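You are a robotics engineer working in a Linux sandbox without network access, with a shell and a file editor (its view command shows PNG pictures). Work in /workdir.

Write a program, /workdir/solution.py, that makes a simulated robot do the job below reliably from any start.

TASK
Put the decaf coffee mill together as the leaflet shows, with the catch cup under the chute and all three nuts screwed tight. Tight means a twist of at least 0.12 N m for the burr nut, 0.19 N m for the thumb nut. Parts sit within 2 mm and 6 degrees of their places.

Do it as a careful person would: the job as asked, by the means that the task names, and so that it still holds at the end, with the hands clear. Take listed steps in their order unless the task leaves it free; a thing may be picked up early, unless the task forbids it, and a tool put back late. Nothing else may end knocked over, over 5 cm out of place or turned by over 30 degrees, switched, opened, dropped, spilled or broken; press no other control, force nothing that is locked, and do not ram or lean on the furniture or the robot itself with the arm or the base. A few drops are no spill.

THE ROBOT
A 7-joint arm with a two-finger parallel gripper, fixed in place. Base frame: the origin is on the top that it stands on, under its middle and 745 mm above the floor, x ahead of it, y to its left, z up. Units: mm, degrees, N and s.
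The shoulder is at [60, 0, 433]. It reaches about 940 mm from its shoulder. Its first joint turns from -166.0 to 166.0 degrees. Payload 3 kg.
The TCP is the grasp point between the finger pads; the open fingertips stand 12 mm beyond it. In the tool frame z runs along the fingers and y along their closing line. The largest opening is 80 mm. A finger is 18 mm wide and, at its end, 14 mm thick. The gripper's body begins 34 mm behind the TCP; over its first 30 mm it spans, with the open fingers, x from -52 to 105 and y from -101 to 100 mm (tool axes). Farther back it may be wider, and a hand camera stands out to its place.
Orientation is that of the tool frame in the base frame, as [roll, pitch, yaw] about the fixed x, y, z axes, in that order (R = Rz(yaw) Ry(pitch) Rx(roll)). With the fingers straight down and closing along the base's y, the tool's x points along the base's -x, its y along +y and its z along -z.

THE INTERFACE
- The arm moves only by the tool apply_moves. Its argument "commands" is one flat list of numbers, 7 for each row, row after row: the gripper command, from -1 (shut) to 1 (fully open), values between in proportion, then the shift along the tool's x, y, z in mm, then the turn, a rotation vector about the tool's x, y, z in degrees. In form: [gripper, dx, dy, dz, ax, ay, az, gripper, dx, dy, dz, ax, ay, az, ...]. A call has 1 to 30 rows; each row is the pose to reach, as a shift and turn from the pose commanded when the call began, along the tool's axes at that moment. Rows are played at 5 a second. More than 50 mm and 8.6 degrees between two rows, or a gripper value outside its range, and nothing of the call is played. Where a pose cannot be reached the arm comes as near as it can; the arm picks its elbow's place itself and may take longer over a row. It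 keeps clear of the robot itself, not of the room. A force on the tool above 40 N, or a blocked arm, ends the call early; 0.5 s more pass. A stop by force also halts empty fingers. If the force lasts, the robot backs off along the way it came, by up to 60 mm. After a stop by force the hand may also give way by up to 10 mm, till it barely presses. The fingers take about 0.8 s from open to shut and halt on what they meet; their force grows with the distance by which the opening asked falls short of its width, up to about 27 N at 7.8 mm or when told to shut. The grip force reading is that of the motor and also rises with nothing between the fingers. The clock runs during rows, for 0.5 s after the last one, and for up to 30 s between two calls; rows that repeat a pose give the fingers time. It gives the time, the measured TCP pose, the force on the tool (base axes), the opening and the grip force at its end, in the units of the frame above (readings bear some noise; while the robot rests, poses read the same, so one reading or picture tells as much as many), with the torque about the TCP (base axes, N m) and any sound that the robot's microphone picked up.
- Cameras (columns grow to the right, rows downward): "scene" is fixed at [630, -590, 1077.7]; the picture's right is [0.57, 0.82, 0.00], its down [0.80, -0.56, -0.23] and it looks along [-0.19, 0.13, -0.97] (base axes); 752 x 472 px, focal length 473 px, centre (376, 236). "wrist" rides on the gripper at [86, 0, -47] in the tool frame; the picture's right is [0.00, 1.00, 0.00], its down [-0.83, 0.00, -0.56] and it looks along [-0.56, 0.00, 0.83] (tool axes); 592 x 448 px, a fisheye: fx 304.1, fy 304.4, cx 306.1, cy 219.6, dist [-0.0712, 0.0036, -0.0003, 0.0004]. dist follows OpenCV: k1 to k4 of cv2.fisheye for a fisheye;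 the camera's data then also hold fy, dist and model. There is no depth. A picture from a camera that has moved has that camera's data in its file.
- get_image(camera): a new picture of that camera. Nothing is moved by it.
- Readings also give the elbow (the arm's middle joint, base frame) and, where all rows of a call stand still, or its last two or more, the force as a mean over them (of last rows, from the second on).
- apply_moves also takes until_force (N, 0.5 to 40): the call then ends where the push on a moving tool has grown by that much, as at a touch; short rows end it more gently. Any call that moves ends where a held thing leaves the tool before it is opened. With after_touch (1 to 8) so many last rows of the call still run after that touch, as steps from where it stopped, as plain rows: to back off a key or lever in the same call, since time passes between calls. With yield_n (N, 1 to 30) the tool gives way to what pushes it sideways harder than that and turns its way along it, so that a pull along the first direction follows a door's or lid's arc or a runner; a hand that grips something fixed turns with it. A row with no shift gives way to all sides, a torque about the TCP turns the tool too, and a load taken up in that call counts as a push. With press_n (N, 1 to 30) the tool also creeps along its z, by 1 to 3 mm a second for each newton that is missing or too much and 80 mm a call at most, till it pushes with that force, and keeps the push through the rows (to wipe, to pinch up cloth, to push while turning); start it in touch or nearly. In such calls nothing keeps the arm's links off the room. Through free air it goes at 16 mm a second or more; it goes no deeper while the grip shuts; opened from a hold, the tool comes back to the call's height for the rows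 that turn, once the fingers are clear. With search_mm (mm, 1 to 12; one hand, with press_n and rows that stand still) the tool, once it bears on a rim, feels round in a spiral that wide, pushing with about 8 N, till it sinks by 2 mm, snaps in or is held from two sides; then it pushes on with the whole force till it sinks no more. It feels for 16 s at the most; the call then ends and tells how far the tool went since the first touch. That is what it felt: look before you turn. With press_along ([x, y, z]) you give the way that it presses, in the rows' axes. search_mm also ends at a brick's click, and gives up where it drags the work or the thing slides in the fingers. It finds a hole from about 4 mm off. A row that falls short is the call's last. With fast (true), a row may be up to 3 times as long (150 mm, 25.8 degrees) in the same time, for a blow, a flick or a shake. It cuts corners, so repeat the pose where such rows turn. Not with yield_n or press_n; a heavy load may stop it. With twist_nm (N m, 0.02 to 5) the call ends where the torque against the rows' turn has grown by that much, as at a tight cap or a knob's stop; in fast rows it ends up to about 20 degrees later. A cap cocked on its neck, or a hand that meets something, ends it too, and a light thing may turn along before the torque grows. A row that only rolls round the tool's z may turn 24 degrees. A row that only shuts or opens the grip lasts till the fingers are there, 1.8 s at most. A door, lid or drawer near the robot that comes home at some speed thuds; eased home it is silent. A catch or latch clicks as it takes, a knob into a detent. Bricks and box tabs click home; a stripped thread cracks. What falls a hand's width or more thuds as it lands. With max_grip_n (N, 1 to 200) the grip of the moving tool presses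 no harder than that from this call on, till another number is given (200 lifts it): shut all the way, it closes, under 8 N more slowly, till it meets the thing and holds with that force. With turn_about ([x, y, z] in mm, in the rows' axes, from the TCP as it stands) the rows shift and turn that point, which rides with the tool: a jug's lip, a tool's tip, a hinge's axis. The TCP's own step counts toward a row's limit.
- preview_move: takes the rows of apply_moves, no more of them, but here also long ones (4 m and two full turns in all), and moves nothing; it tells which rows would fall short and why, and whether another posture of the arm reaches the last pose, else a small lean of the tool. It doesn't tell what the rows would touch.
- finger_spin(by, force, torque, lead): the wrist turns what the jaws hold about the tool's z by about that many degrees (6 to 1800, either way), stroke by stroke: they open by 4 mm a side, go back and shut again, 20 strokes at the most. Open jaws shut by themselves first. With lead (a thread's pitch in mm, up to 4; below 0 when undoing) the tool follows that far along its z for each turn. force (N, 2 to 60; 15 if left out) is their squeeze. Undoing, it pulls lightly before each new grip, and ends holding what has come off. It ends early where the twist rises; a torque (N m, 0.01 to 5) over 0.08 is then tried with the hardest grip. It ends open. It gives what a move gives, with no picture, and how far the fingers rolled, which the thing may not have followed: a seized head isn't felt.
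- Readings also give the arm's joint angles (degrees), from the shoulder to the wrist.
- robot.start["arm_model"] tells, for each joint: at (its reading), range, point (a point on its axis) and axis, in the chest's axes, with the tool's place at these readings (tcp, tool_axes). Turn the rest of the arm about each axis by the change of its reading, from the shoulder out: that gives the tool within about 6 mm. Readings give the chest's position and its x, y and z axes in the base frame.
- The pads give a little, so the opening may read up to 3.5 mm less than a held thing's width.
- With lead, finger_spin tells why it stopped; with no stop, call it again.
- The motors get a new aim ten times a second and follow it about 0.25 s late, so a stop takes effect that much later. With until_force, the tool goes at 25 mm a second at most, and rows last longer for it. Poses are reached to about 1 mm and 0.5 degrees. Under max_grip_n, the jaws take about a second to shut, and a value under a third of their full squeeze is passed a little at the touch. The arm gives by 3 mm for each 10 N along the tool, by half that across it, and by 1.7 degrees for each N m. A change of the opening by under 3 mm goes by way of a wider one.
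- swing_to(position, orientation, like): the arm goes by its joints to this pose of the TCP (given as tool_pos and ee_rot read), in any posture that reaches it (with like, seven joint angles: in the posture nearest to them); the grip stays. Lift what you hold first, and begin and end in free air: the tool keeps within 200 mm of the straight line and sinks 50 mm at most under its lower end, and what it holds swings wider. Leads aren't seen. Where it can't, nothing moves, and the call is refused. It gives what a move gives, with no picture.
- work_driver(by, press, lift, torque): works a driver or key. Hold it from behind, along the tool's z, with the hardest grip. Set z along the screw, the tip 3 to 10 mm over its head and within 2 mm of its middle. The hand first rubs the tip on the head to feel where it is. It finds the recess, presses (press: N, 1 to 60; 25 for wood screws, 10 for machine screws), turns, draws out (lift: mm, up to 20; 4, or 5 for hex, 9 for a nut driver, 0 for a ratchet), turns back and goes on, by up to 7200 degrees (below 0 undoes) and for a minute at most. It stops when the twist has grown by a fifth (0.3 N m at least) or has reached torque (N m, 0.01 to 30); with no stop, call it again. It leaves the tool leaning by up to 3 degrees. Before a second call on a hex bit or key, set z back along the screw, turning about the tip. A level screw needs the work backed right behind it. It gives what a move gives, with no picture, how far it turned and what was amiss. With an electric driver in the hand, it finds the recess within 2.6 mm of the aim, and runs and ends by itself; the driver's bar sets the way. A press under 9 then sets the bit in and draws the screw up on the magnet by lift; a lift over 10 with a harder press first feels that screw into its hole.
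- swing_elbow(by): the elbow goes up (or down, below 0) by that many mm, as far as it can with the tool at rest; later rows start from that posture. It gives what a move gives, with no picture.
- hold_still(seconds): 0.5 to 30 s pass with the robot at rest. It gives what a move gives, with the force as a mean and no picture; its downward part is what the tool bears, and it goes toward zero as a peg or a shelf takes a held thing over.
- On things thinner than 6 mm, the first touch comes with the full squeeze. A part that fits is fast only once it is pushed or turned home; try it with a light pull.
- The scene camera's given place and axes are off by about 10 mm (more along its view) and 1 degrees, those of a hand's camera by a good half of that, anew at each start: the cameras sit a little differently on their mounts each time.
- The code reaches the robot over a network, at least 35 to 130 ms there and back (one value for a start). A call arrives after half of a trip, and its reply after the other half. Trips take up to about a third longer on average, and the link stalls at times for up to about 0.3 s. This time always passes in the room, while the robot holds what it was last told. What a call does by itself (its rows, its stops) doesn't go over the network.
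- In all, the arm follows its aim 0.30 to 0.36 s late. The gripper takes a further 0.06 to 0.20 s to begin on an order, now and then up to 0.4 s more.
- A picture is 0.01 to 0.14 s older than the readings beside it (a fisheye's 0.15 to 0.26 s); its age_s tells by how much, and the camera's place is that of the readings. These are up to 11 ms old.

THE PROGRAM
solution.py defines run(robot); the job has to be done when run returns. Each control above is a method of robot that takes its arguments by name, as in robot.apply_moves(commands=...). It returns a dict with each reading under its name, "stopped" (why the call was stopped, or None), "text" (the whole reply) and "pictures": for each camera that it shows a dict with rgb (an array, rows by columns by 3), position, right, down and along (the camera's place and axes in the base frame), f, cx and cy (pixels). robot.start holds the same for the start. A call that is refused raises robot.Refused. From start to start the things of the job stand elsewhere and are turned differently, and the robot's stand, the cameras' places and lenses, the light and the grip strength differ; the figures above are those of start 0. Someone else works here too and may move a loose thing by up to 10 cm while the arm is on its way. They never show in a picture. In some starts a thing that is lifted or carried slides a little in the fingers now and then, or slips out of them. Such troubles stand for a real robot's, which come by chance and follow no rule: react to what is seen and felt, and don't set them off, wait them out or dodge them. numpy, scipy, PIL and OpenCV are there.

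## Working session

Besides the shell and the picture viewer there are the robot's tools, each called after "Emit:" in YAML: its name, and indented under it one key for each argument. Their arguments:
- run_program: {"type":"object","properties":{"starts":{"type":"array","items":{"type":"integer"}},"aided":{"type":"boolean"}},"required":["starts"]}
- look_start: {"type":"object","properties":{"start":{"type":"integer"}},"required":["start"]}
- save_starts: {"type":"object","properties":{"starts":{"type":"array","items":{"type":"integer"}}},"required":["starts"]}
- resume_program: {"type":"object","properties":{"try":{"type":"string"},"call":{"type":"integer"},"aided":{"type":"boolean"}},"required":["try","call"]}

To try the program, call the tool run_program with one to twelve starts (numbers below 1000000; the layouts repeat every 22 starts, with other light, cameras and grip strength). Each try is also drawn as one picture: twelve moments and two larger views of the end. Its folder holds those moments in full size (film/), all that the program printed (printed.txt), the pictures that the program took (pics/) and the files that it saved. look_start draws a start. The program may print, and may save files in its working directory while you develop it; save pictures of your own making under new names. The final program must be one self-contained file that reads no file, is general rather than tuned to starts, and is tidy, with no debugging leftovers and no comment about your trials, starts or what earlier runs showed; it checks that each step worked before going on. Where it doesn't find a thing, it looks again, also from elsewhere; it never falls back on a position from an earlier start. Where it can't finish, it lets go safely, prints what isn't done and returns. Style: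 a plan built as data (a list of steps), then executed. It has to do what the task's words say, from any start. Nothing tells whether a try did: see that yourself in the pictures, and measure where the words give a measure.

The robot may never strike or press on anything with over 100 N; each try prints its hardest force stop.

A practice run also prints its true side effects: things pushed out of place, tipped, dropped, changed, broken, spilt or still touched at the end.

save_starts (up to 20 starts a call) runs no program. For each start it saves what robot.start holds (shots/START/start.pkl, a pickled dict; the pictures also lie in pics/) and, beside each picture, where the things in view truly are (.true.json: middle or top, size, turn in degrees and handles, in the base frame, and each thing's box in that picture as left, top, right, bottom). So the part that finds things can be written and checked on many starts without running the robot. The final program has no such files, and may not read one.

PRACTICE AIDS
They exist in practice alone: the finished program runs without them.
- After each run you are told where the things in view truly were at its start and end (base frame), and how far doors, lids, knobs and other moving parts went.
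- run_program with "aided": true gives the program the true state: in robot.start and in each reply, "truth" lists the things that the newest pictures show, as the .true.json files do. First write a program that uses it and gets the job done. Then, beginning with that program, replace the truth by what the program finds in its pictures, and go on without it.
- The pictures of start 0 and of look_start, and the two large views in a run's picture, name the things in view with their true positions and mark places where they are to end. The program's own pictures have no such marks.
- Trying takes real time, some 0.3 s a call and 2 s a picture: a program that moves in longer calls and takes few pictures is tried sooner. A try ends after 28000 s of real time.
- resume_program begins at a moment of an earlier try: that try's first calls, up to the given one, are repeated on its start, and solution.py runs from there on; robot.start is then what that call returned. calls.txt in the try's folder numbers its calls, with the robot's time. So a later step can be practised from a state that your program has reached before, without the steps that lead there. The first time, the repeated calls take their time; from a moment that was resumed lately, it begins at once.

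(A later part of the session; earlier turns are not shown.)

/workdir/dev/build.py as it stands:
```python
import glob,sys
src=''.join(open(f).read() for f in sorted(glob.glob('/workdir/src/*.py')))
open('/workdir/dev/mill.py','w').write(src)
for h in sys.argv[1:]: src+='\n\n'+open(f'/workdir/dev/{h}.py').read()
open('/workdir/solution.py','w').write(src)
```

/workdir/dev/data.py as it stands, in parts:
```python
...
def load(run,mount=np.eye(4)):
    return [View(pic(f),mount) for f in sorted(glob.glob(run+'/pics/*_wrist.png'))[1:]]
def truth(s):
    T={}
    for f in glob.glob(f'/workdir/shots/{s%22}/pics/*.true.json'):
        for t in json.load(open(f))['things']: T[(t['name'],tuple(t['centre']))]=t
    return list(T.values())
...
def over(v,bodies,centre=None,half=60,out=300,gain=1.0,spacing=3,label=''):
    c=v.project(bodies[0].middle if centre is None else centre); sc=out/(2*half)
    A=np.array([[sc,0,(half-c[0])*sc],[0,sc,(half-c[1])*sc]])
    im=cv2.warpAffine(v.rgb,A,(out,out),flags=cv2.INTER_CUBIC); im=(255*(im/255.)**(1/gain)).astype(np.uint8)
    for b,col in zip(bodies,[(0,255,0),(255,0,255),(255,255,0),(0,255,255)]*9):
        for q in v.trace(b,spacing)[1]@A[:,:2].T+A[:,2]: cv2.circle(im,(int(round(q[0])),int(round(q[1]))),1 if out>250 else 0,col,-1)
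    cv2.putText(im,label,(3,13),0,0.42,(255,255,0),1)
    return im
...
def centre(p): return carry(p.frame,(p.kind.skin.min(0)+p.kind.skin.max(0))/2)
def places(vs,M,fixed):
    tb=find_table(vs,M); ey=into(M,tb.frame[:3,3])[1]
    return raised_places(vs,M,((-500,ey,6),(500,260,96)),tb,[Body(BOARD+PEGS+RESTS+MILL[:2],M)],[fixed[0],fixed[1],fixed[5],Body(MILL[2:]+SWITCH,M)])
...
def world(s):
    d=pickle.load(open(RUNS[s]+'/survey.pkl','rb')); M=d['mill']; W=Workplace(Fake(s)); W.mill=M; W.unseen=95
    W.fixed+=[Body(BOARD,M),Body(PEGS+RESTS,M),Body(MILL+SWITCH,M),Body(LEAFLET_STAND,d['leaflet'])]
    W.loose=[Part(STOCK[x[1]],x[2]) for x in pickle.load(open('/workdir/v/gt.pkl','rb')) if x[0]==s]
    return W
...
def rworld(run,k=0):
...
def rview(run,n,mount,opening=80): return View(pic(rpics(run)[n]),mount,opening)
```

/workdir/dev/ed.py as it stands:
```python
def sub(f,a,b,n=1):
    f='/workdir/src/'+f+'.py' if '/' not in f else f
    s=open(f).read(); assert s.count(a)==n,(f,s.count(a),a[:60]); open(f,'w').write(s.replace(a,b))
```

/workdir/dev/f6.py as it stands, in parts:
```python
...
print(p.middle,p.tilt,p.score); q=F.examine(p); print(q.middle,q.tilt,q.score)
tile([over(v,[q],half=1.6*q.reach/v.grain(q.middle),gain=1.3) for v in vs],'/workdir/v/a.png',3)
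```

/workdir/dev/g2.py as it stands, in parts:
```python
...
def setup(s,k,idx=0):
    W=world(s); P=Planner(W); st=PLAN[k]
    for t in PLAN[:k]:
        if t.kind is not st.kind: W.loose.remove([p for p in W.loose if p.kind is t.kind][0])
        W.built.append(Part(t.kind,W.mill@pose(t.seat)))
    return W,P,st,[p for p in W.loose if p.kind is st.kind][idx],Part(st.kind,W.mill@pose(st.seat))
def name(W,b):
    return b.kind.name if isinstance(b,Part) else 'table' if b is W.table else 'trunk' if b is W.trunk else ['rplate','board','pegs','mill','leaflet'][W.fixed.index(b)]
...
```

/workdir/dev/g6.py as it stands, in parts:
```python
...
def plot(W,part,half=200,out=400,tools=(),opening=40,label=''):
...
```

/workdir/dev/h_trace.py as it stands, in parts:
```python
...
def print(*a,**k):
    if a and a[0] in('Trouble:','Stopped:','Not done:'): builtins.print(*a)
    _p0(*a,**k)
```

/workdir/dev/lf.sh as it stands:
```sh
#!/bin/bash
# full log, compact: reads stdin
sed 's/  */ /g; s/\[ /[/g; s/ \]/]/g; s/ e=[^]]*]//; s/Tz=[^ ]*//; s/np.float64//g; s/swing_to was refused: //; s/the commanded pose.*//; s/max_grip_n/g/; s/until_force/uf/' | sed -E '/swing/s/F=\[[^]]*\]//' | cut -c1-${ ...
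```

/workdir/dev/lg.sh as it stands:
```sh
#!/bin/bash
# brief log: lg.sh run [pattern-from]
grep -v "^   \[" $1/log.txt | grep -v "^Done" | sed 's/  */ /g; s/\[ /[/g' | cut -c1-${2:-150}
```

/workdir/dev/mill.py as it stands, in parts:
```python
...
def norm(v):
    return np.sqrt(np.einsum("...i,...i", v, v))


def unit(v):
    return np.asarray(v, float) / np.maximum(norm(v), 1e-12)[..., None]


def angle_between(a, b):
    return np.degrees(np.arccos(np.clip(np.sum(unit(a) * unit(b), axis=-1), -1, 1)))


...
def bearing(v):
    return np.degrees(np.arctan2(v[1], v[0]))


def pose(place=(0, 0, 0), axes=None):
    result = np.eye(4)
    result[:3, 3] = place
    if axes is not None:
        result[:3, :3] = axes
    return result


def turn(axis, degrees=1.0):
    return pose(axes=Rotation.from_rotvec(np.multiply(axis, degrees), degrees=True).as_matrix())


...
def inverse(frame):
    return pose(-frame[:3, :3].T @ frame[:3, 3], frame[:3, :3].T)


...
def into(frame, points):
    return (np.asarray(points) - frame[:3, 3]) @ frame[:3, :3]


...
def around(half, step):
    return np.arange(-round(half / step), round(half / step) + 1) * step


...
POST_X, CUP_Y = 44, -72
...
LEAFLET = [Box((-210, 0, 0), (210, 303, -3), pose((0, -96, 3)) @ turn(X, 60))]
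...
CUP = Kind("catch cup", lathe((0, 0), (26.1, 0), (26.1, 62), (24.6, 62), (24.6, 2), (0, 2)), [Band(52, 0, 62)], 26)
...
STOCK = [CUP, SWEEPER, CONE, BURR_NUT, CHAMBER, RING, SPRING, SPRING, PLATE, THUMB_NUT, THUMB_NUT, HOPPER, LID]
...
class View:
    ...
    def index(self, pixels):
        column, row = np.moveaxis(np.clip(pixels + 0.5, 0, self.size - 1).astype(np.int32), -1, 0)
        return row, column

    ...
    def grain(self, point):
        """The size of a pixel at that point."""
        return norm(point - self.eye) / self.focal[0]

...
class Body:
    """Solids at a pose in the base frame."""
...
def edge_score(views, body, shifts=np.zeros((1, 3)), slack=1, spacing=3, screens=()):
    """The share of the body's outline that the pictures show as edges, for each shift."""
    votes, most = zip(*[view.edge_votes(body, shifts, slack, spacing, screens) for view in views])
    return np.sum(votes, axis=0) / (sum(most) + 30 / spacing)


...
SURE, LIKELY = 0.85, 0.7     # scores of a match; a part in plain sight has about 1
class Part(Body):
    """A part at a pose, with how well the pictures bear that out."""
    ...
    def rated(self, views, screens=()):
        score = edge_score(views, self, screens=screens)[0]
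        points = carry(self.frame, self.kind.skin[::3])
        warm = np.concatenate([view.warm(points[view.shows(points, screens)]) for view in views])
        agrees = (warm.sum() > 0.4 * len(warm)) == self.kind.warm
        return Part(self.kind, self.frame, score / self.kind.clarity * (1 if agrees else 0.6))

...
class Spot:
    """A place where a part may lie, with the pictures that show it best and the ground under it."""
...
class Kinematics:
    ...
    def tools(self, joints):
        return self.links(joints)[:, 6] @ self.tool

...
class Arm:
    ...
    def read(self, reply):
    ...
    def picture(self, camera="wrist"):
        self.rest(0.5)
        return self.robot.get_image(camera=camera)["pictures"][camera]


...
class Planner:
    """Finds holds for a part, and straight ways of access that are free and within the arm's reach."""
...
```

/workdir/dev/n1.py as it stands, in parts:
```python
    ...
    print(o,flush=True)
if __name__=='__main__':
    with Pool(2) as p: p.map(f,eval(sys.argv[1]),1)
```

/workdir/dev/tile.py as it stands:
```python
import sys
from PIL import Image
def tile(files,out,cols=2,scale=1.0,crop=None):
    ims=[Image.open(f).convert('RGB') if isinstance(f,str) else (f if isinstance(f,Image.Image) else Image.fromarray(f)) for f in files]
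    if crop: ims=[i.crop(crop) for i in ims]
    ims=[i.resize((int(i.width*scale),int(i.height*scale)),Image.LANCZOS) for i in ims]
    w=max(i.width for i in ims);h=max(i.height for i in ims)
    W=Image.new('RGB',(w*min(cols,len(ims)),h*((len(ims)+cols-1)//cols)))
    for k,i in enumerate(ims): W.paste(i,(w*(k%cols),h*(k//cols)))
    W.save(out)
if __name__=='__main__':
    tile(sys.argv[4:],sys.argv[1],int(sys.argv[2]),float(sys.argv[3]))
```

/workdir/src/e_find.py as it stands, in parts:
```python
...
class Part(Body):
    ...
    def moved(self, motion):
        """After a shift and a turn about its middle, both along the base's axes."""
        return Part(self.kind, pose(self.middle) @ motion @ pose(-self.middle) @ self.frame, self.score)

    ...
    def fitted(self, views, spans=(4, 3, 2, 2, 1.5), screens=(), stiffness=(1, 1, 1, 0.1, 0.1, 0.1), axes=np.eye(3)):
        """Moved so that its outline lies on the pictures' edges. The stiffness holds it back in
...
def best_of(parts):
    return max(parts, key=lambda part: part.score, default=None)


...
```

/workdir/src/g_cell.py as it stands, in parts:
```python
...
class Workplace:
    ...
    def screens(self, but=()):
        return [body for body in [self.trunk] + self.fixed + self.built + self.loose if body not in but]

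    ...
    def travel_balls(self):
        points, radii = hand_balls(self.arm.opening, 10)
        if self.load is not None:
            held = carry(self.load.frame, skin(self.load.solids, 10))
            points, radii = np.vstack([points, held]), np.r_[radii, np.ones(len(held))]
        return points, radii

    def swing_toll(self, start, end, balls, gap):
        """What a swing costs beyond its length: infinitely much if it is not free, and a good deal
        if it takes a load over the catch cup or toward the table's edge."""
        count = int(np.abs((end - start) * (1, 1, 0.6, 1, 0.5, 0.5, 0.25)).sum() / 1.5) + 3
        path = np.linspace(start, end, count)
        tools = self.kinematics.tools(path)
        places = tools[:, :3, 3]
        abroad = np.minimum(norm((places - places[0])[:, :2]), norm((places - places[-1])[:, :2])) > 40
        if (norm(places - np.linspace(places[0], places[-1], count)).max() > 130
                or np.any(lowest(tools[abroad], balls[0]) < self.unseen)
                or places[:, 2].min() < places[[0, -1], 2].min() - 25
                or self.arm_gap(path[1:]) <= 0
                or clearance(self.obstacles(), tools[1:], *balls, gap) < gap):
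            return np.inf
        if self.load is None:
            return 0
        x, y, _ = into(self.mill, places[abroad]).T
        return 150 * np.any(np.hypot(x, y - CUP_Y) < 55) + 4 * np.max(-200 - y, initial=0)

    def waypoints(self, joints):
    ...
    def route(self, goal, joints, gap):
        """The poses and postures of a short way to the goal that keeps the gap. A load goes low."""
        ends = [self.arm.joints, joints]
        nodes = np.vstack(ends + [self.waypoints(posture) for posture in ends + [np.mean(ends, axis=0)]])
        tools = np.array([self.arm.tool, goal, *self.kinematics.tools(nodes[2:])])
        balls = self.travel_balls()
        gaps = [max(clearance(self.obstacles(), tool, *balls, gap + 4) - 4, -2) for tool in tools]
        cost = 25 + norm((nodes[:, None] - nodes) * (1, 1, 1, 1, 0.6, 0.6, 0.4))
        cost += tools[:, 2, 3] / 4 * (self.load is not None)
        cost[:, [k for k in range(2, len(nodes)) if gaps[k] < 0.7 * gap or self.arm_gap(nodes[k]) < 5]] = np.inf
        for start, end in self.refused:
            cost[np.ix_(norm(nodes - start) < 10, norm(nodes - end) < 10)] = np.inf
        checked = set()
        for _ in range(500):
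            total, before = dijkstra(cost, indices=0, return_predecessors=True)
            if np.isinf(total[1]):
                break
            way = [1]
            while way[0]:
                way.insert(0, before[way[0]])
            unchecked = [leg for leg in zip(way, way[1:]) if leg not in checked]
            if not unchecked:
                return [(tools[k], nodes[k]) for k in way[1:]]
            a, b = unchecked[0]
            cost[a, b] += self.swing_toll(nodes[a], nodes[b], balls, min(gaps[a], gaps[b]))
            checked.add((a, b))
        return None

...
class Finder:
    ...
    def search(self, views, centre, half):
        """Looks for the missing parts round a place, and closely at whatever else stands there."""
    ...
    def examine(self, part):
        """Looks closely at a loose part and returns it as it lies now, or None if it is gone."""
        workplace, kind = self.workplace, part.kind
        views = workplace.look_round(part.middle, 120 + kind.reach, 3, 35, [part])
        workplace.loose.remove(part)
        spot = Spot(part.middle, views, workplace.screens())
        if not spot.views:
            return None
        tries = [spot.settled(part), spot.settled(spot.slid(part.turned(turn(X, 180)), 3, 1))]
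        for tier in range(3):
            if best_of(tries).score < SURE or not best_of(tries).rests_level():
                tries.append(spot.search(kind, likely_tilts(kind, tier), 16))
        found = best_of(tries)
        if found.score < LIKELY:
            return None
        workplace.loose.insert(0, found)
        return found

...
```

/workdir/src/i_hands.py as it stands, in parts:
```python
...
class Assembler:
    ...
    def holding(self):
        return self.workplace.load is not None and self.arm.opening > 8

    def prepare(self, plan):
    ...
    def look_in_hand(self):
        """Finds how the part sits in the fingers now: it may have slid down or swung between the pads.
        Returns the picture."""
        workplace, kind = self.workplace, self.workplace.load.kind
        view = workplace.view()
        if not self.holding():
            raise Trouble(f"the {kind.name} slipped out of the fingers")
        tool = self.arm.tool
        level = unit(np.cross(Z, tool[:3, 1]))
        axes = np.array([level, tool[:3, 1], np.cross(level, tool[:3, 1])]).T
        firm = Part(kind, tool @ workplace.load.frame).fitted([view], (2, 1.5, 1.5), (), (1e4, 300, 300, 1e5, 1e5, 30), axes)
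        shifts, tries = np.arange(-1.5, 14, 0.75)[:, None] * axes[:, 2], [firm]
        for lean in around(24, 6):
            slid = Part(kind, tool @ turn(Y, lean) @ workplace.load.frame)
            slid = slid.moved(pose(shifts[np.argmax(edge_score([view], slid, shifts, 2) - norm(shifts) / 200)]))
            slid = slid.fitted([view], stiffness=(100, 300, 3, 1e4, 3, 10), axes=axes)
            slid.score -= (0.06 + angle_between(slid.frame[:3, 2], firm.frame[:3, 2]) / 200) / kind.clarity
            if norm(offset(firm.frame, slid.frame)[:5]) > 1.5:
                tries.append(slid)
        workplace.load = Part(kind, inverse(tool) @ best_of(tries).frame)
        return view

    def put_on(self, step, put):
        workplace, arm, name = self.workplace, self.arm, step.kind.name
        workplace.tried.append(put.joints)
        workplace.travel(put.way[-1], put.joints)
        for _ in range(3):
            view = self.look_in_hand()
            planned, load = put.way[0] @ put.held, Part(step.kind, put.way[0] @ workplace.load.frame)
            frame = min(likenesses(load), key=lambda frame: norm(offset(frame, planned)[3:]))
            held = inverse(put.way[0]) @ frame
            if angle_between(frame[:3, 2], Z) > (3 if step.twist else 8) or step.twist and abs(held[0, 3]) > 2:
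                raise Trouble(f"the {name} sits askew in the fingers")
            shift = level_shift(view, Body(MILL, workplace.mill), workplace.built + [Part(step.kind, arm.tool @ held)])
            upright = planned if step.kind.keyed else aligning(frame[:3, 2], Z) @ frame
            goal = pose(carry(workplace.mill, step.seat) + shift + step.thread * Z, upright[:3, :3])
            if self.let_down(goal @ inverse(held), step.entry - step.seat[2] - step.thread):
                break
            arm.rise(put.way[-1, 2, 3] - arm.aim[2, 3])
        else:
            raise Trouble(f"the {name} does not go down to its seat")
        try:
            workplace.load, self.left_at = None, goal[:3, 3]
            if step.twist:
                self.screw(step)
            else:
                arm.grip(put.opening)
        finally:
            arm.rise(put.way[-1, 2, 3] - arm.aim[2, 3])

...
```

```bash
cd /workdir; dev/lg.sh runs/019_start35 150 | sed -n '/== slide the cone/,$p' | head -34
```

```text
== slide the cone burr onto the shaft cpu 192
 examine (2s): cone burr [476.5 -255.4 16.4] tilt 34.8 sc 0.85 pic50 TRUE d=[0.5 0.4 -0.4] tilt 33
 direct (3s): hold lean -10 at [-2.73 0. 11.95] c1.5 pick lean 25 c0.3 o45.6 put lean -10 c0.1
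 take [0.4 0.2 0. ] z 8.2 cone burr [477. -255.2 16.4] tilt 34.8 sc 0.74 pic51 TRUE d=[0. 0.2 -0.4] tilt 33
 look_in_hand (0s): moved [0. 0. -0.] turned [-0. -0. 0.] cone burr [477.7 -255.3 60.7] tilt 34.8 sc 0.68 pic52 TRUE d=[0.3 0.3 0.3] tilt 33
Trouble: there is no free way for the arm
 parking (0s): lean 0 at [356. -619. 26.] tilt 10
 parking (0s): lean 0 at [355. -619. 26.] tilt 10
 parking (0s): lean 0 at [358. -618. 26.] tilt 10
 examine (2s): cone burr [476.1 -255.9 16.2] tilt 35.5 sc 0.89 pic55 TRUE d=[-0.1 0.9 -0.2] tilt 35
 direct (3s): hold lean 15 at [-0.78 0. 13.4 ] c1.6 pick lean 50 c1.3 o45.6 put lean 15 c0.7
 take [0.8 0.4 -0. ] z 8.0 cone burr [476.9 -255.5 16.2] tilt 35.5 sc 0.67 pic56 TRUE d=[-0.9 0.5 -0.2] tilt 35
 look_in_hand (0s): moved [0. 0. -0.] turned [-0. -0. 0.] cone burr [479.1 -255.9 60.3] tilt 35.5 sc 0.72 pic57 TRUE d=[-1.1 0.9 -0.3] tilt 35
Trouble: there is no free way for the arm
 parking (0s): lean 10 at [355. -616. 27.] tilt 5
 parking (0s): lean 10 at [275. -616. 27.] tilt 5
 parking (0s): lean 10 at [355. -616. 27.] tilt 5
 examine (2s): cone burr [477.2 -254.9 15.6] tilt 33.6 sc 0.90 pic60 TRUE d=[-0.2 0.9 0.4] tilt 32
 direct (3s): hold lean 10 at [2.73 0. 11.95] c1.5 pick lean -24 c0.4 o45.6 put lean 10 c0.4
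 take [-0.3 0.3 0. ] z 7.3 cone burr [477. -254.6 15.6] tilt 33.6 sc 0.74 pic61 TRUE d=[0. 0.6 0.4] tilt 32
 look_in_hand (0s): moved [-0.3 0.1 -0.7] turned [0. -2. 0.] cone burr [476.9 -254.3 60.1] tilt 31.6 sc 0.92 pic62 TRUE d=[0.1 0.3 -0.1] tilt 32
Trouble: there is no free way for the arm
 parking (0s): lean 0 at [355. -619. 26.] tilt 8
 parking (0s): lean 0 at [353. -619. 26.] tilt 8
 parking (0s): lean 0 at [352. -617. 26.] tilt 8
 examine (2s): cone burr [476.8 -254.9 16.5] tilt 34.4 sc 0.89 pic65 TRUE d=[0.2 0.9 -0.5] tilt 33
 direct (2s): hold lean -15 at [-2.48 0. 11.9 ] c1.6 pick lean 19 c1.2 o45.6 put lean -15 c0.6
 take [0.1 0.1 -0. ] z 8.3 cone burr [476.9 -254.8 16.5] tilt 34.4 sc 0.76 pic66 TRUE d=[0.1 0.8 -0.5] tilt 33
 look_in_hand (0s): moved [0. 0. -0.] turned [-0. -0. 0.] cone burr [476. -254.7 60. ] tilt 34.4 sc 0.73 pic67 TRUE d=[-0. 0.7 0. ] tilt 33
Trouble: there is no free way for the arm
 parking (0s): lean -5 at [273. -618. 26.] tilt 10
 parking (0s): lean -5 at [313. -557. 26.] tilt 10
 parking (0s): lean -5 at [317. -556. 26.] tilt 10
 examine (2s): cone burr [477.4 -257.1 15.8] tilt 33.7 sc 0.91 pic70 TRUE d=[-0.4 1.1 0.2] tilt 32
```

```bash
cd /workdir; wc -l /tmp/mem.log; grep -n -B7 -A3 "^Trouble: the arm was stopped" runs/019_start25/log.txt | dev/lf.sh 190; echo; dev/lg.sh runs/019_start27 150 | sed -n '/== slide the bridge/,$p' | head -52
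```

```text
1 /tmp/mem.log
53- [206.4] apply p=[546.21 -74.68 71.28] tilt=4.9 w=68.0 F=[0.7 0.2 -0.5]  {'uf': 5} 
54- [208.2] apply p=[546.11 -74.78 71.18] tilt=4.9 w=51.5 F=[0.5 -0.3 0.5]  {'g': 26} 
55- [210.7] apply p=[546.11 -74.98 116.38] tilt=4.8 w=51.5 F=[0.1 -0.3 -1.]  {'uf': 14} 
56- look_in_hand (0s): moved [-0. -0. -0.1] turned [-0. 0. 0.] catch cup [546.9 -75.4 87.9] tilt 0.1 sc 0.86 pic37 TRUE d=[-0.9 -0.6 0.1] tilt 0
57- [216.7] swing p=[564.78 -61.35 159.84] tilt=8.9 w=51.5   dq=1 q=[-8 22 0 140 -6 8 -43] 
58- [218.8] swing p=[578.68 -45.05 202.94] tilt=13.5 w=51.5   dq=2 q=[-9 17 2 142 -12 8 -91] 
59- [221.2] swing p=[521.38 42.95 172.44] tilt=5.1 w=11.9   dq=1 q=[1 16 3 147 -12 13 -145] heard: thud | stopped: the held thing left the tool; 
60:Trouble: the arm was stopped on its way: the held thing left the tool; 
61- [227.8] swing p=[564.78 42.85 188.34] tilt=4.2 w=0.0   dq=2 q=[2 18 2 139 -3 19 -172] 
62- [232.4] swing p=[521.93 0.43 188.85] tilt=4.1 w=0.0   dq=0 q=[1 14 -1 144 -10 22 -80] 
63- [236.8] swing p=[478.92 42.79 188.83] tilt=4.2 w=0.0   dq=1 q=[7 10 -1 149 2 25 5] 

== slide the bridge plate onto both posts cpu 214
 examine (2s): bridge plate [279.2 53. 27.9] tilt 0.0 sc 1.08 pic100 TRUE d=[-0.2 -0. 0.1] tilt 0
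 direct (2s): hold lean 10 at [-0.52 0. 7.45] c1.1 pick lean 10 c0.3 o72 put lean 10 c0.3
 take [-0.3 -0.4 0. ] z 24.0 bridge plate [278.8 52.6 27.9] tilt 0.0 sc 1.02 pic101 TRUE d=[0.2 0.4 0.1] tilt 0
Trouble: the bridge plate did not come along
 examine (2s): bridge plate [278.5 52.6 27.9] tilt 0.0 sc 1.09 pic104 TRUE d=[0.5 0.4 0.1] tilt 0
 direct (2s): hold lean 10 at [-0.52 0. 7.45] c1.1 pick lean 10 c0.3 o72 put lean 10 c0.3
 take [-0.5 -0.3 0. ] z 24.0 bridge plate [278. 52.3 27.9] tilt 0.0 sc 1.02 pic105 TRUE d=[1. 0.7 0.1] tilt 0
Trouble: the bridge plate did not come along
 examine (2s): bridge plate [278.5 52.6 27.9] tilt 0.0 sc 1.07 pic108 TRUE d=[-0.5 0.4 0.1] tilt 0
 direct (2s): hold lean 10 at [-0.52 0. 7.45] c1.1 pick lean 10 c0.3 o72 put lean 10 c0.3
 take [-0.5 -0.5 0. ] z 24.0 bridge plate [278. 52.2 27.9] tilt 0.0 sc 1.02 pic109 TRUE d=[-0. 0.8 0.1] tilt 0
 look_in_hand (0s): moved [0. -0. -0.4] turned [0. -0. -0.1] bridge plate [277.3 52.5 72.8] tilt 0.1 sc 0.96 pic110 TRUE d=[0.7 0.5 0.2] tilt 0
 look_in_hand (0s): moved [0. 0. -0.2] turned [-0. -0. 0.] bridge plate [402. -56.6 208.6] tilt 0.1 sc 1.00 pic111 TRUE d=[0. 0.6 -0.6] tilt 0
 look_at_seat [0.5 -0.3 -0.2] z 166.8 bridge plate [403. -57.1 170.7] tilt 0.1 sc 1.00 pic112 TRUE d=[-0. 0.1 -0.7] tilt 0
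== screw a thumb nut onto the left post cpu 252
 examine (2s): thumb nut [572.9 -1.1 19. ] tilt 0.0 sc 1.06 pic115 TRUE d=[0.1 1.1 -0. ] tilt 0
 direct (2s): hold lean 0 at [0. 0. 19.] c1.2 pick lean 0 c0.0 o41.7 put lean 0 c0.1
 take [-0.1 0.5 0. ] z 12.0 thumb nut [572.8 -0.6 19. ] tilt 0.0 sc 1.06 pic116 TRUE d=[0.2 0.6 -0. ] tilt 0
 look_in_hand (0s): moved [-0. 0. -0.] turned [-0. -0. 0.] thumb nut [572.9 0.4 63.1] tilt 0.0 sc 0.69 pic117 TRUE d=[1.1 0.6 -0.1] tilt 0
 look_in_hand (0s): moved [-1.3 -0. 1.6] turned [0. 3.4 0. ] thumb nut [433.1 -87.9 210.2] tilt 3.5 sc 0.78 pic118 TRUE d=[1.9 -0.1 -0.2] tilt 1
Trouble: the thumb nut sits askew in the fingers
 parking (0s): lean 5 at [593. -206. 33.] tilt 2
 look_in_hand (0s): moved [0. -0. -0.] turned [0. -2.4 -0. ] thumb nut [593.8 -206.1 64.4] tilt 4.1 sc 1.10 pic119 TRUE d=[-0.8 1.1 0.6] tilt 4
 examine (1s): thumb nut [591.8 -204.8 19. ] tilt 0.0 sc 1.06 pic122 TRUE d=[0.2 0.8 -0. ] tilt 0
 direct (2s): hold lean 0 at [0. 0. 19.] c1.2 pick lean 0 c0.0 o41.7 put lean 0 c0.1
 take [0.3 0.5 0. ] z 12.0 thumb nut [592.1 -204.2 19. ] tilt 0.0 sc 1.02 pic123 TRUE d=[-0.1 0.2 -0. ] tilt 0
 look_in_hand (0s): moved [-1.3 -0.1 0.2] turned [0. 1.4 0. ] thumb nut [592.8 -202.1 62.5] tilt 1.4 sc 1.07 pic124 TRUE d=[0.2 -0.9 0.5] tilt 0
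 look_in_hand (0s): moved [0. 0. 0.] turned [-0. -0. -0.] thumb nut [432.1 -85.9 211.4] tilt 1.5 sc 0.79 pic125 TRUE d=[1.9 -1.1 0.6] tilt 0
Trouble: the thumb nut sits askew in the fingers
 parking (0s): lean 0 at [652. -150. 32.] tilt 1
 look_in_hand (0s): moved [-0. -0. -0.] turned [0. -0. 0.] thumb nut [650.3 -149.3 64. ] tilt 1.6 sc 0.93 pic126 TRUE d=[1.7 -0.7 1. ] tilt 0
 examine (2s): thumb nut [651.9 -149.4 19. ] tilt 0.0 sc 1.07 pic129 TRUE d=[0.1 0.4 -0. ] tilt 0
 direct (2s): hold lean 0 at [0. 0. 19.] c1.2 pick lean 0 c0.0 o41.7 put lean 0 c0.1
 take [0.4 -0.2 0. ] z 12.0 thumb nut [652.3 -149.6 19. ] tilt 0.0 sc 0.99 pic130 TRUE d=[-0.3 0.6 -0. ] tilt 0
Trouble: the thumb nut slipped out of the fingers
 examine (2s): thumb nut [439.8 257.7 7. ] tilt 180.0 sc 0.96 pic134 TRUE d=[0.2 0.3 0. ] tilt 180
 direct (0s): None
 by_parking (2s): hold lean 150 at [-1.5 -0. -3.1] c2.2 pick lean -30 c0.4 o41.7 put lean 50 c1.2
 take [-0.1 0.1 0. ] z 14.0 thumb nut [439.7 257.8 7. ] tilt 180.0 sc 0.80 pic135 TRUE d=[0.3 0.2 -0. ] tilt 180
 look_in_hand (0s): moved [-1.3 0. -0.2] turned [0. 3.9 0. ] thumb nut [440.2 256.7 53. ] tilt 176.1 sc 0.78 pic136 TRUE d=[1.8 1.3 -1. ] tilt 180
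 parking (0s): lean 50 at [546. 49. 30.] tilt 104
Trouble: there is no free way for the arm
 parking (0s): lean 50 at [602. -206. 30.] tilt 104
 parking (0s): lean 50 at [597. -213. 30.] tilt 104
 parking (0s): lean 50 at [601. -210. 30.] tilt 104
 examine (1s): thumb nut [438.9 258.6 7. ] tilt 180.0 sc 0.92 pic139 TRUE d=[0.1 0.4 -0. ] tilt 180
 direct (0s): None
 by_parking (2s): hold lean 150 at [-1.5 -0. -3.1] c2.2 pick lean -30 c1.1 o32.7 put lean 50 c1.3
 take [0.1 0. -0. ] z 14.0 thumb nut [439. 258.6 7. ] tilt 180.0 sc 0.91 pic140 TRUE d=[-0. 0.4 0. ] tilt 180
 look_in_hand (0s): moved [1. -0. -0.5] turned [0. -4.9 0. ] thumb nut [438.5 258.9 52.3] tilt 175.1 sc 0.87 pic141 TRUE d=[0.5 -0.9 0.7] tilt 180
 parking (0s): lean 50 at [602. -200. 28.] tilt 95
```

```bash
cd /workdir; cat > dev/i1.py <<'EOF'
from data import *
def hands():
    out=[]
    for r in sorted(glob.glob('/workdir/runs/01[789]_*')+glob.glob('/workdir/runs/0[2-9]*')):
        if not os.path.exists(r+'/hands.pkl'): continue
        last=None
        for h in pickle.load(open(r+'/hands.pkl','rb')):
            h['run']=r; h['orig']=last['orig'] if last is not None and np.allclose(last['after'],h['before']) else h['before']; h['first']=h['orig'] is h['before']; last=h
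            k=STOCK[h['kind']]; p=Part(k,h['tool']@h['orig'])
            if not h['truth']: continue
            t=min(h['truth'],key=lambda t:norm(t['centre']-centre(p))); h['t']=t
            h['d']=(t['centre']-centre(p))@h['tool'][:3,:3]; tt=t['tilt']
            if k.reversible and abs(tt-p.tilt)>abs(180-tt-p.tilt): tt=180-tt
            h['tt']=tt; h['dt']=tt-p.tilt
            if norm(h['d'])<30: out.append(h)
    return out
if __name__=='__main__':
    H=hands(); print(len(H))
    for h in H:
        k=STOCK[h['kind']]; a,o=Part(k,h['after']),Part(k,h['orig']); e=centre(a)-centre(o); et=Part(k,h['tool']@h['after']).tilt-Part(k,h['tool']@h['orig']).tilt
        if norm(h['d'])>2.3 or abs(h['dt'])>2 or norm(e)>1.2 or abs(et)>1.5:
            print(h['run'][-11:].replace('_start','_'),h['pic'],k.name[:9],'lean',round(90-angle_between(h['tool'][:3,0],Z)),'true',h['d'].round(1),round(h['dt']),'est',e.round(1),round(et))
EOF
python3 dev/i1.py | sed 's/  */ /g; s/\[ /[/g'; grep -n -B6 "did not come along" runs/019_start27/log.txt | head -7 | dev/lf.sh
```

```text
319
/017_2 6 catch cup lean -5 true [0.8 -0.7 4.6] 0 est [0.1 -0.1 3.8] 0
/017_2 33 burr nut lean 0 true [-0.9 1. 3. ] 0 est [-0.1 0. 2.2] 0
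/017_2 39 burr nut lean 0 true [0.8 -0.9 2.9] 1 est [0. -0. 2.4] 0
/017_2 122 hopper lean 5 true [1.9 0.5 0.3] 0 est [0.4 0.1 1.6] 0
/017_9 40 ring burr lean 9 true [0.4 1.4 0. ] -2 est [1.1 0.1 -0.6] -4
/017_9 41 ring burr lean 15 true [0.6 -0.5 0.2] 2 est [1.2 0.2 -0.6] 4
018_27 51 catch cup lean -5 true [0.4 -0. -0.2] 0 est [-0.1 0. -1.9] 1
018_27 52 catch cup lean -5 true [0.4 -0.3 -0.3] 0 est [-0.1 0.1 -1.9] 1
018_27 74 cone burr lean -10 true [0.9 -0.5 -0. ] 1 est [0.5 0.1 -0.4] 5
018_27 75 cone burr lean -10 true [-0.1 -0.6 -0.7] 0 est [0.5 0.1 -0.4] 5
018_27 117 bridge pl lean 10 true [1.3 0.4 4.9] 0 est [-0.4 0.1 3.9] 0
018_27 130 thumb nut lean 0 true [0.1 0.7 -4. ] 180 est [-0. 0. -0.] 0
018_27 131 thumb nut lean 0 true [0.8 -1. -4.4] 180 est [-0. 0. -0.1] 0
018_28 26 catch cup lean -5 true [0.3 -0.7 0.2] 0 est [-0.3 0.1 -1.7] 0
018_28 27 catch cup lean -5 true [0.7 -0. -0. ] 0 est [-0.3 0.1 -1.7] 0
018_28 40 cone burr lean 0 true [-0.7 -0.5 0.3] 0 est [0.3 -0. -0.4] 5
018_28 41 cone burr lean 0 true [0.2 -0.5 0.4] 0 est [0.3 -0. -0.4] 5
018_29 54 cone burr lean 0 true [-0.1 0. -0.4] 0 est [0.4 -0.1 -0.9] 3
018_29 55 cone burr lean 0 true [0.5 0.3 -0.5] 0 est [0.4 -0.1 -0.9] 3
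018_29 76 ring burr lean 0 true [0.2 0.2 1.2] 1 est [-1. 0. 0.7] 2
018_29 103 thumb nut lean -25 true [-0.3 0.3 0.3] 22 est [-4.4 -0. 1.9] 23
018_29 104 thumb nut lean 0 true [-0. 0.4 2.5] -25 est [-4.3 -0.1 3.8] -23
018_29 109 thumb nut lean 0 true [0.9 0.1 -0.5] 0 est [-1.2 -0. -0.1] 1
018_29 118 thumb nut lean 33 true [-0.4 0.2 1.1] 2 est [-0. 0. 0.] 0
018_29 144 thumb nut lean -15 true [1.8 0.1 2.5] 0 est [0.7 -0. 2.4] 0
018_29 145 thumb nut lean -15 true [1. 0.3 3.3] 0 est [0.7 -0. 2.4] 0
018_29 164 hopper li lean 0 true [0.9 0.4 -0.1] 0 est [0.9 -0. -1.3] 1
018_29 165 hopper li lean 0 true [-0.5 -0.1 1.3] 3 est [-0.2 -0. 0.2] 3
018_38 39 cone burr lean 0 true [-0.3 0.3 -0.4] 0 est [0.4 0. -0.8] 5
018_38 40 cone burr lean 0 true [-0.6 -0.3 -0.4] 0 est [0.5 0.1 -1.2] 3
019_27 31 catch cup lean 5 true [0.5 0.5 0.1] 1 est [0.4 -0. -2.6] 5
019_27 41 catch cup lean -45 true [-1.2 -0.3 0.4] 179 est [-0. -0. 0.] 0
019_27 118 thumb nut lean 0 true [0.6 -0.5 1.7] 1 est [-1.3 -0. 1.6] 3
019_27 119 thumb nut lean 5 true [-0. 0.5 1.1] -1 est [-1.3 -0.1 1.5] -1
019_27 124 thumb nut lean 0 true [-0.4 -0.3 -0.3] 0 est [-1.3 -0.1 0.2] 1
019_27 125 thumb nut lean 0 true [0.8 -0.6 -0.3] 0 est [-1.3 -0.1 0.2] 1
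019_27 126 thumb nut lean 0 true [0.5 -0.3 -0.8] 0 est [-1.3 -0.1 0.2] 1
019_27 136 thumb nut lean -30 true [1.1 -0.2 -0.4] 0 est [-1.3 0. -0.2] -4
019_27 141 thumb nut lean -30 true [-0. 0.7 -0.8] 0 est [1. -0. -0.5] -5
019_27 151 thumb nut lean -30 true [0.5 0.6 -0.6] 0 est [1.1 0. -0.3] -5
019_27 166 thumb nut lean -30 true [0.6 0.2 -0.8] 0 est [1. 0. -0.4] -5
019_28 40 cone burr lean 0 true [-0.1 -0.4 -0.3] 0 est [0.3 0. -0.3] 5
019_28 41 cone burr lean 0 true [-0.1 -0.5 -0.1] 0 est [0.3 0.1 -0.3] 5
019_28 47 burr nut lean -30 true [-0.3 0.3 -0.5] 0 est [0.7 -0. -0.5] -6
019_28 57 burr nut lean 55 true [-0.1 -0.3 0.2] 0 est [1.1 0. -1. ] 0
019_28 63 burr nut lean -20 true [-0.3 0. 0.4] 0 est [-1.4 0. -1.3] -12
019_28 68 burr nut lean 5 true [1. -0. 0.1] -3 est [-0.2 0. -0.5] -4
019_28 69 burr nut lean 0 true [0.1 0.5 0.2] -3 est [-0.2 0.1 -0.6] -4
019_28 80 burr nut lean 0 true [-0.5 -0.4 -0.1] 0 est [-0.7 0. -1.6] 5
019_35 29 catch cup lean -5 true [-0.2 -0.5 -0.4] 0 est [-0.1 0.1 -1.3] 1
019_35 30 catch cup lean -5 true [1. -0.5 -0.8] 0 est [-0.1 0.2 -1.3] 1
019_35 62 cone burr lean -24 true [-0.2 -0.2 -0.6] -2 est [-0.3 0.1 -0.7] -2
019_35 86 cone burr lean 0 true [0.3 -0.4 -1.3] -1 est [-0. 0.1 -1.4] -1
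019_35 101 cone burr lean 23 true [0.3 0.6 -0.4] -2 est [0. 0. -0.] 0
019_35 106 cone burr lean -22 true [0.4 -0.2 -1. ] -2 est [-0.1 0.1 -0.3] -2
019_38 86 spring lean -18 true [-1.9 -0.5 1.3] -3 est [-0. -0. -0.] 0
019_38 87 spring lean -15 true [-1.9 0. 1.9] 3 est [-0. 0. -0.] 0
019_38 109 thumb nut lean 10 true [-0.3 -0.2 -0.1] 0 est [1.2 0. -1.3] 3
019_38 110 thumb nut lean 5 true [0.6 1. -0.9] 0 est [1.2 0. -1.3] -3
019_38 122 thumb nut lean -30 true [-0.2 -0.4 0.3] 0 est [1. -0. -0.3] -5
019_38 123 thumb nut lean 45 true [0.4 -0.1 0.1] 0 est [1. -0. -0.3] -5
019_38 158 thumb nut lean 0 true [-0.5 -0.3 -0.4] 0 est [-1.3 0. 0.1] 3
019_38 178 hopper li lean -5 true [0.1 0.3 -0.4] 0 est [-1.2 -0.1 -0.4] 2
019_38 179 hopper li lean -5 true [-0.4 -0.6 -0.3] 0 est [-1.2 -0.1 -0.4] 2
019_43 53 burr nut lean 0 true [0.9 -0.3 -1.2] 1 est [-0.6 -0. -2.1] 6
019_43 101 thumb nut lean 0 true [1. 0.1 -0.4] 0 est [1.3 0. -1.2] 5
019_43 140 hopper li lean -5 true [0.9 -0.3 0.1] 0 est [0.9 0. -1.2] 1
019_43 141 hopper li lean -5 true [0.7 0.4 -0.4] 0 est [0.9 0.1 -1.1] 1
284- take [-0.3 -0.4 0.] z 24.0 bridge plate [278.8 52.6 27.9] tilt 0.0 sc 1.02 pic101 TRUE d=[0.2 0.4 0.1] tilt 0
285- [932.8] apply p=[279.42 52.59 31.96] tilt=9.9 w=72.4 F=[1.1 0.6 0.]  {'uf': 5} 
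286- [934.7] apply p=[279.42 52.49 31.86] tilt=9.9 w=55.4 F=[0.9 0. -0.3]  {'g': 26} 
287- [937.7] apply p=[279.02 51.99 76.36] tilt=9.8 w=17.0 F=[-0.3 -0.2 -0.3]  {'uf': 14} stopped in row 6: the held thing left the tool; 
288- [939.5] apply p=[279.02 51.89 76.16] tilt=9.8 w=72.1 F=[-0.4 0.6 0.3]  {'g': 200} 
289- [940.4] apply p=[279.02 51.99 76.16] tilt=9.8 w=72.1 F=[-0.6 0.2 0.4]  
290:Trouble: the bridge plate did not come along
```

```bash
cd /workdir; cat > dev/i2.py <<'EOF'
from i1 import *
H=hands(); ims=[]
for r,n in eval(sys.argv[1]):
    h=[h for h in H if h['run'].endswith(r.replace('_','_start')) and h['pic']==n][0]; k=STOCK[h['kind']]
    v=rview(h['run'],n,h['mount'],h['opening']); p=Part(k,h['tool']@h['orig']).rated([v]); q=Part(k,h['tool']@h['after']).rated([v])
    ims.append(over(v,[p,q],half=1.35*p.reach/v.grain(p.middle),out=250,gain=1.3,spacing=2,label=f'{r} {n} {p.score:.2f} {q.score:.2f}'))
tile(ims,'/workdir/v/a.png',4,1.3)
EOF
python3 dev/i2.py "[('019_27',118),('019_27',124),('019_43',101),('019_43',53),('019_28',40),('019_28',63),('018_28',26),('018_29',103)]"
```

```text
(no output)
```

View /workdir/v/a.png

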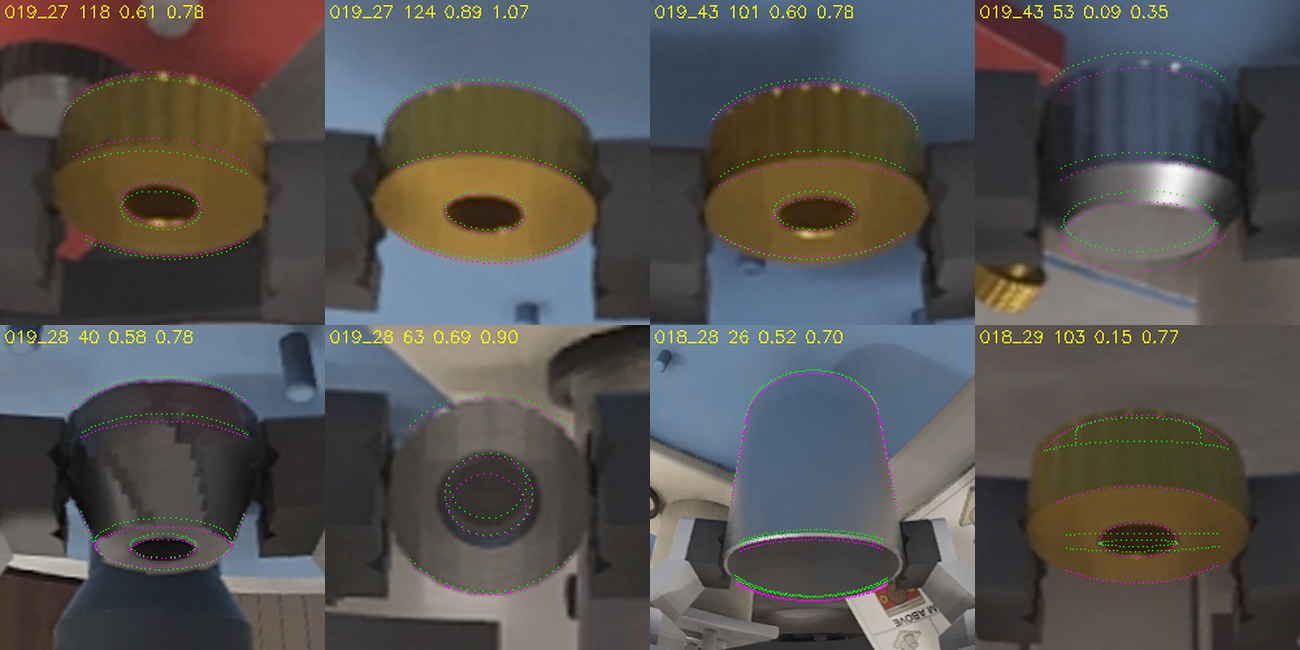

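```bash
cd /workdir; cat > /tmp/e.py <<'EOF'
import sys; sys.path.insert(0,'/workdir/dev')
from ed import sub
s=open('/workdir/src/i_hands.py').read()
a=s.index('        tool = self.arm.tool\n        level = unit'); b=s.index('    def put_on')
s=s[:a]+'''        seen = as_held(view, Part(kind, self.arm.tool @ workplace.load.frame), self.arm.tool)
        workplace.load = Part(kind, inverse(self.arm.tool) @ seen.frame)
        return view

'''+s[b:]
s=s.replace('''        """Finds how the part sits in the fingers now: it may have slid down or swung between the pads.
        Returns the picture."""''','''        """Finds how the part sits in the fingers now. Returns the picture."""''')
open('/workdir/src/i_hands.py','w').write(s)
open('/workdir/src/e_find.py','a').write('''

def as_held(view, part, tool):
    """The held part as the picture shows it: it may have slid down, or swung between the pads."""
    level = unit(np.cross(Z, tool[:3, 1]))
    axes = np.array([level, tool[:3, 1], np.cross(level, tool[:3, 1])]).T
    shifts = np.arange(0, 14, 0.5)[:, None] * axes[:, 2]
    tries = [part.fitted([view], (2, 1.5, 1.5), (), (1e4, 300, 300, 1e5, 1e5, 30), axes)]
    for lean in around(36, 6):
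        slid = Part(part.kind, tool @ turn(Y, lean) @ inverse(tool) @ part.frame)
        slid = slid.moved(pose(shifts[np.argmax(edge_score([view], slid, shifts, 2) - norm(shifts) / 200)]))
        stiffness = (100, 300, 3, 1e4, 3, 10) if lean else (1e4, 300, 3, 1e5, 1e5, 30)
        slid = slid.fitted([view], stiffness=stiffness, axes=axes)
        tries.append(Part(part.kind, slid.frame, slid.score - (0.33 if lean else 0.06)))
    return best_of(tries)
''')
sub('i_hands','''        return self.workplace.load is not None and self.arm.opening > 8
''','''        lost = self.arm.opening < 8 or "left the tool" in (self.arm.stopped or "")
        return self.workplace.load is not None and not lost
''')
sub('g_cell','''        checked = set()
        for _ in range(500):
            total, before = dijkstra(cost, indices=0, return_predecessors=True)
''','''        unknown = np.ones(cost.shape, bool)
        for impatience in range(600):
            total, before = dijkstra(cost + impatience * unknown, indices=0, return_predecessors=True)
''')
sub('g_cell','''if leg not in checked]''','''if unknown[leg]]''')
sub('g_cell','''            checked.add((a, b))
''','''            unknown[a, b] = False
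''')
sub('g_cell','''        x, y, _ = into(self.mill, places[abroad]).T
        return 150 * np.any(np.hypot(x, y - CUP_Y) < 55) + 4 * np.max(-200 - y, initial=0)
''','''        x, y, _ = into(self.mill, places).T
        return 150 * np.any(np.hypot(x, y - CUP_Y)[abroad] < 55) + 4 * max(min(y[0], y[-1], -200) - y.min(), 0)
''')
sub('g_cell','''        cost += tools[:, 2, 3] / 4 * (self.load is not None)
''','''        if self.load is not None:
            _, y, z = into(self.mill, tools[:, :3, 3]).T
            cost += z / 4 + 2 * np.maximum(-200 - y, 0)
''')
EOF
python3 /tmp/e.py && python3 dev/build.py h_log h_trace; cat > dev/i3.py <<'EOF'
from i1 import *
from multiprocessing import Pool
def f(h):
    k=STOCK[h['kind']]; v=rview(h['run'],h['pic'],h['mount'],h['opening']); o=Part(k,h['tool']@h['orig']); a=as_held(v,o,h['tool'])
    e=(centre(a)-centre(o))@h['tool'][:3,:3]; et=a.tilt-o.tilt
    if norm(h['d'])>2.3 or abs(h['dt'])>3 or norm(e)>1.6 or abs(et)>1.5 or a.score<0.3:
        print(h['run'][-11:].replace('_start','_'),h['pic'],k.name[:9],'true',h['d'].round(1),round(h['dt']),'est',e.round(1),round(et),round(a.score,2),flush=True)
if __name__=='__main__':
    with Pool(2) as p: p.map(f,hands())
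EOF
python3 dev/i3.py | sed 's/  */ /g; s/\[ /[/g' | sort
```

```text
/017_2 122 hopper true [1.9 0.5 0.3] 0 est [-0.2 0.1 2. ] 0 0.95
/017_2 33 burr nut true [-0.9 1. 3. ] 0 est [-0. 0. 2.2] 0 0.52
/017_2 39 burr nut true [0.8 -0.9 2.9] 1 est [-0. -0. 2.4] 0 0.74
/017_2 6 catch cup true [0.8 -0.7 4.6] 0 est [0.3 -0. 3.7] 0 0.94
018_27 117 bridge pl true [1.3 0.4 4.9] 0 est [-0.6 0.1 3.7] 0 0.63
018_27 130 thumb nut true [0.1 0.7 -4. ] 180 est [-0. 0. -0.5] 0 0.58
018_27 131 thumb nut true [0.8 -1. -4.4] 180 est [0. 0. -0.5] 0 0.5
018_29 103 thumb nut true [-0.3 0.3 0.3] 22 est [-4.4 -0. 1.9] 23 0.44
018_29 104 thumb nut true [-0. 0.4 2.5] -25 est [-4.4 -0. 3.9] -23 0.43
018_29 144 thumb nut true [1.8 0.1 2.5] 0 est [0.7 0. 2.5] 0 0.85
018_29 145 thumb nut true [1. 0.3 3.3] 0 est [0.7 -0. 2.6] 0 0.85
019_27 41 catch cup true [-1.2 -0.3 0.4] 179 est [-0. -0. -0.] 0 0.59
019_28 68 burr nut true [1. -0. 0.1] -3 est [0.1 0. -0.8] 0 0.82
019_28 69 burr nut true [0.1 0.5 0.2] -3 est [-0. 0. -0.7] 0 0.54
019_38 123 thumb nut true [0.4 -0.1 0.1] 0 est [1.3 -0. -1.4] 0 0.78
019_38 86 spring true [-1.9 -0.5 1.3] -3 est [-0. -0. -0.] 0 0.96
019_38 87 spring true [-1.9 0. 1.9] 3 est [-0. 0. -0.] 0 0.94
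019_43 80 spring true [0.2 -0.5 0.6] 0 est [1.8 -0. -0.2] 5 0.75
```

```bash
cd /workdir; cat > /tmp/e.py <<'EOF'
import sys; sys.path.insert(0,'/workdir/dev')
from ed import sub
sub('e_find','''        tries.append(Part(part.kind, slid.frame, slid.score - (0.33 if lean else 0.06)))
''','''        if not lean or angle_between(slid.frame[:3, 2], part.frame[:3, 2]) > 7:
            tries.append(Part(part.kind, slid.frame, slid.score - (0.33 if lean else 0.06)))
''')
sub('g_cell','''        for tier in range(3):
            if best_of(tries).score < SURE''','''        tries[0].score += 0.05
        for tier in range(3):
            if best_of(tries).score < SURE''')
sub('/workdir/dev/g2.py','P=Planner(W);','P=None;')
EOF
python3 /tmp/e.py && python3 dev/build.py h_log h_trace; python3 - <<'EOF'
import sys; sys.path.insert(0,'/workdir/dev')
from g6 import *
for s,k in ((8,9),(18,6)):
    for i in (0,1):
        W,P,st,part,seat=setup(s,k,i); print(s,k,i,part.middle,part.frame[:3,2])
ims=[]
W,P,st,part,seat=[setup(8,9,i) for i in (0,1) if norm(setup(8,9,i)[3].middle[:2]-(179,22))<9][0]; W=world(8); part=min(W.loose,key=lambda p:norm(p.middle-part.middle)); ims.append(plot(W,part,label='8'))
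W=world(18); part=min(W.loose,key=lambda p:norm(p.middle-(-100,265,7))); ims.append(plot(W,part,label='18'))
W,F=rworld('/workdir/runs/019_start25'); W.loose=[p for p in W.loose if p.kind is not CUP]
vs=[rview('/workdir/runs/019_start25',i,W.mount,0) for i in (70,71,72)]
part=Spot(np.array([451,-200,26.]),vs,W.screens()).search(CUP,[90],10); print(part.middle,part.frame[:3,2],part.score); W.loose.append(part); ims.append(plot(W,part,label='25'))
pickle.dump(part.frame,open('/workdir/v/cup25.pkl','wb'))
Image.fromarray(np.hstack(ims)).save('/workdir/v/a.png')
EOF
```

```text
8 9 0 [178.85  21.82   7.  ] [-0.  0.  1.]
8 9 1 [472.23 122.85  19.  ] [-0.  0.  1.]
18 6 0 [209.6  460.91  35.  ] [ 0. -0.  1.]
18 6 1 [-100.01  265.08    6.99] [1.   0.09 0.02]
[ 450.97 -200.62   26.07] [ 0.77 -0.64  0.  ] 0.9226432170971862
```

View /workdir/v/a.png

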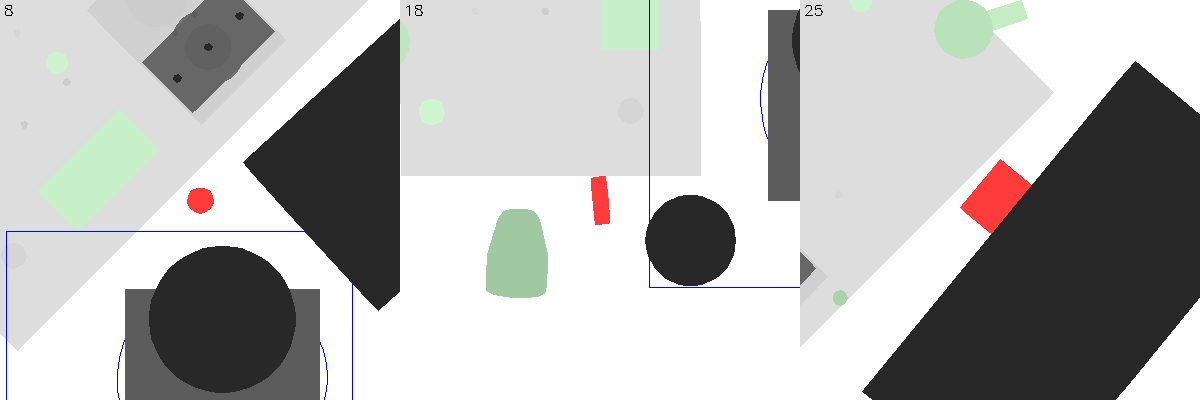

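```bash
cd /workdir; python3 - <<'EOF'
import sys; sys.path.insert(0,'/workdir/dev')
from data import *
for r in sorted(glob.glob('/workdir/runs/01[89]_*')):
    d=pickle.load(open(r+'/states.pkl','rb'))[0]; T=[t for t in truth(int(r.split('start')[1])) if 'leaflet' in t['name']]
    if T: print(r[-11:],into(d['leaflet'],T[0]['centre']).round(),round(bearing(d['leaflet'][:3,0])-T[0]['yaw']),T[0].get('size'))
r='/workdir/runs/019_start25'; W,F=rworld(r); cup=Part(CUP,pickle.load(open('v/cup25.pkl','rb')))
tile([over(rview(r,i,W.mount,0),[cup,Body(LEAFLET,W.fixed[4].frame),W.fixed[4]],half=150,out=400) for i in (70,71,72)],'/workdir/v/a.png',3)
EOF
```

```text
018_start28 [ -0.  -1. 133.] 0 [420.0, 193.0, 265.0]
018_start29 [  2.   1. 133.] 0 [420.0, 193.0, 265.0]
019_start25 [  1.   0. 133.] 0 [420.0, 193.0, 265.0]
019_start28 [ -0.  -0. 133.] 0 [420.0, 193.0, 265.0]
019_start35 [  1.   1. 133.] 0 [420.0, 193.0, 265.0]
```

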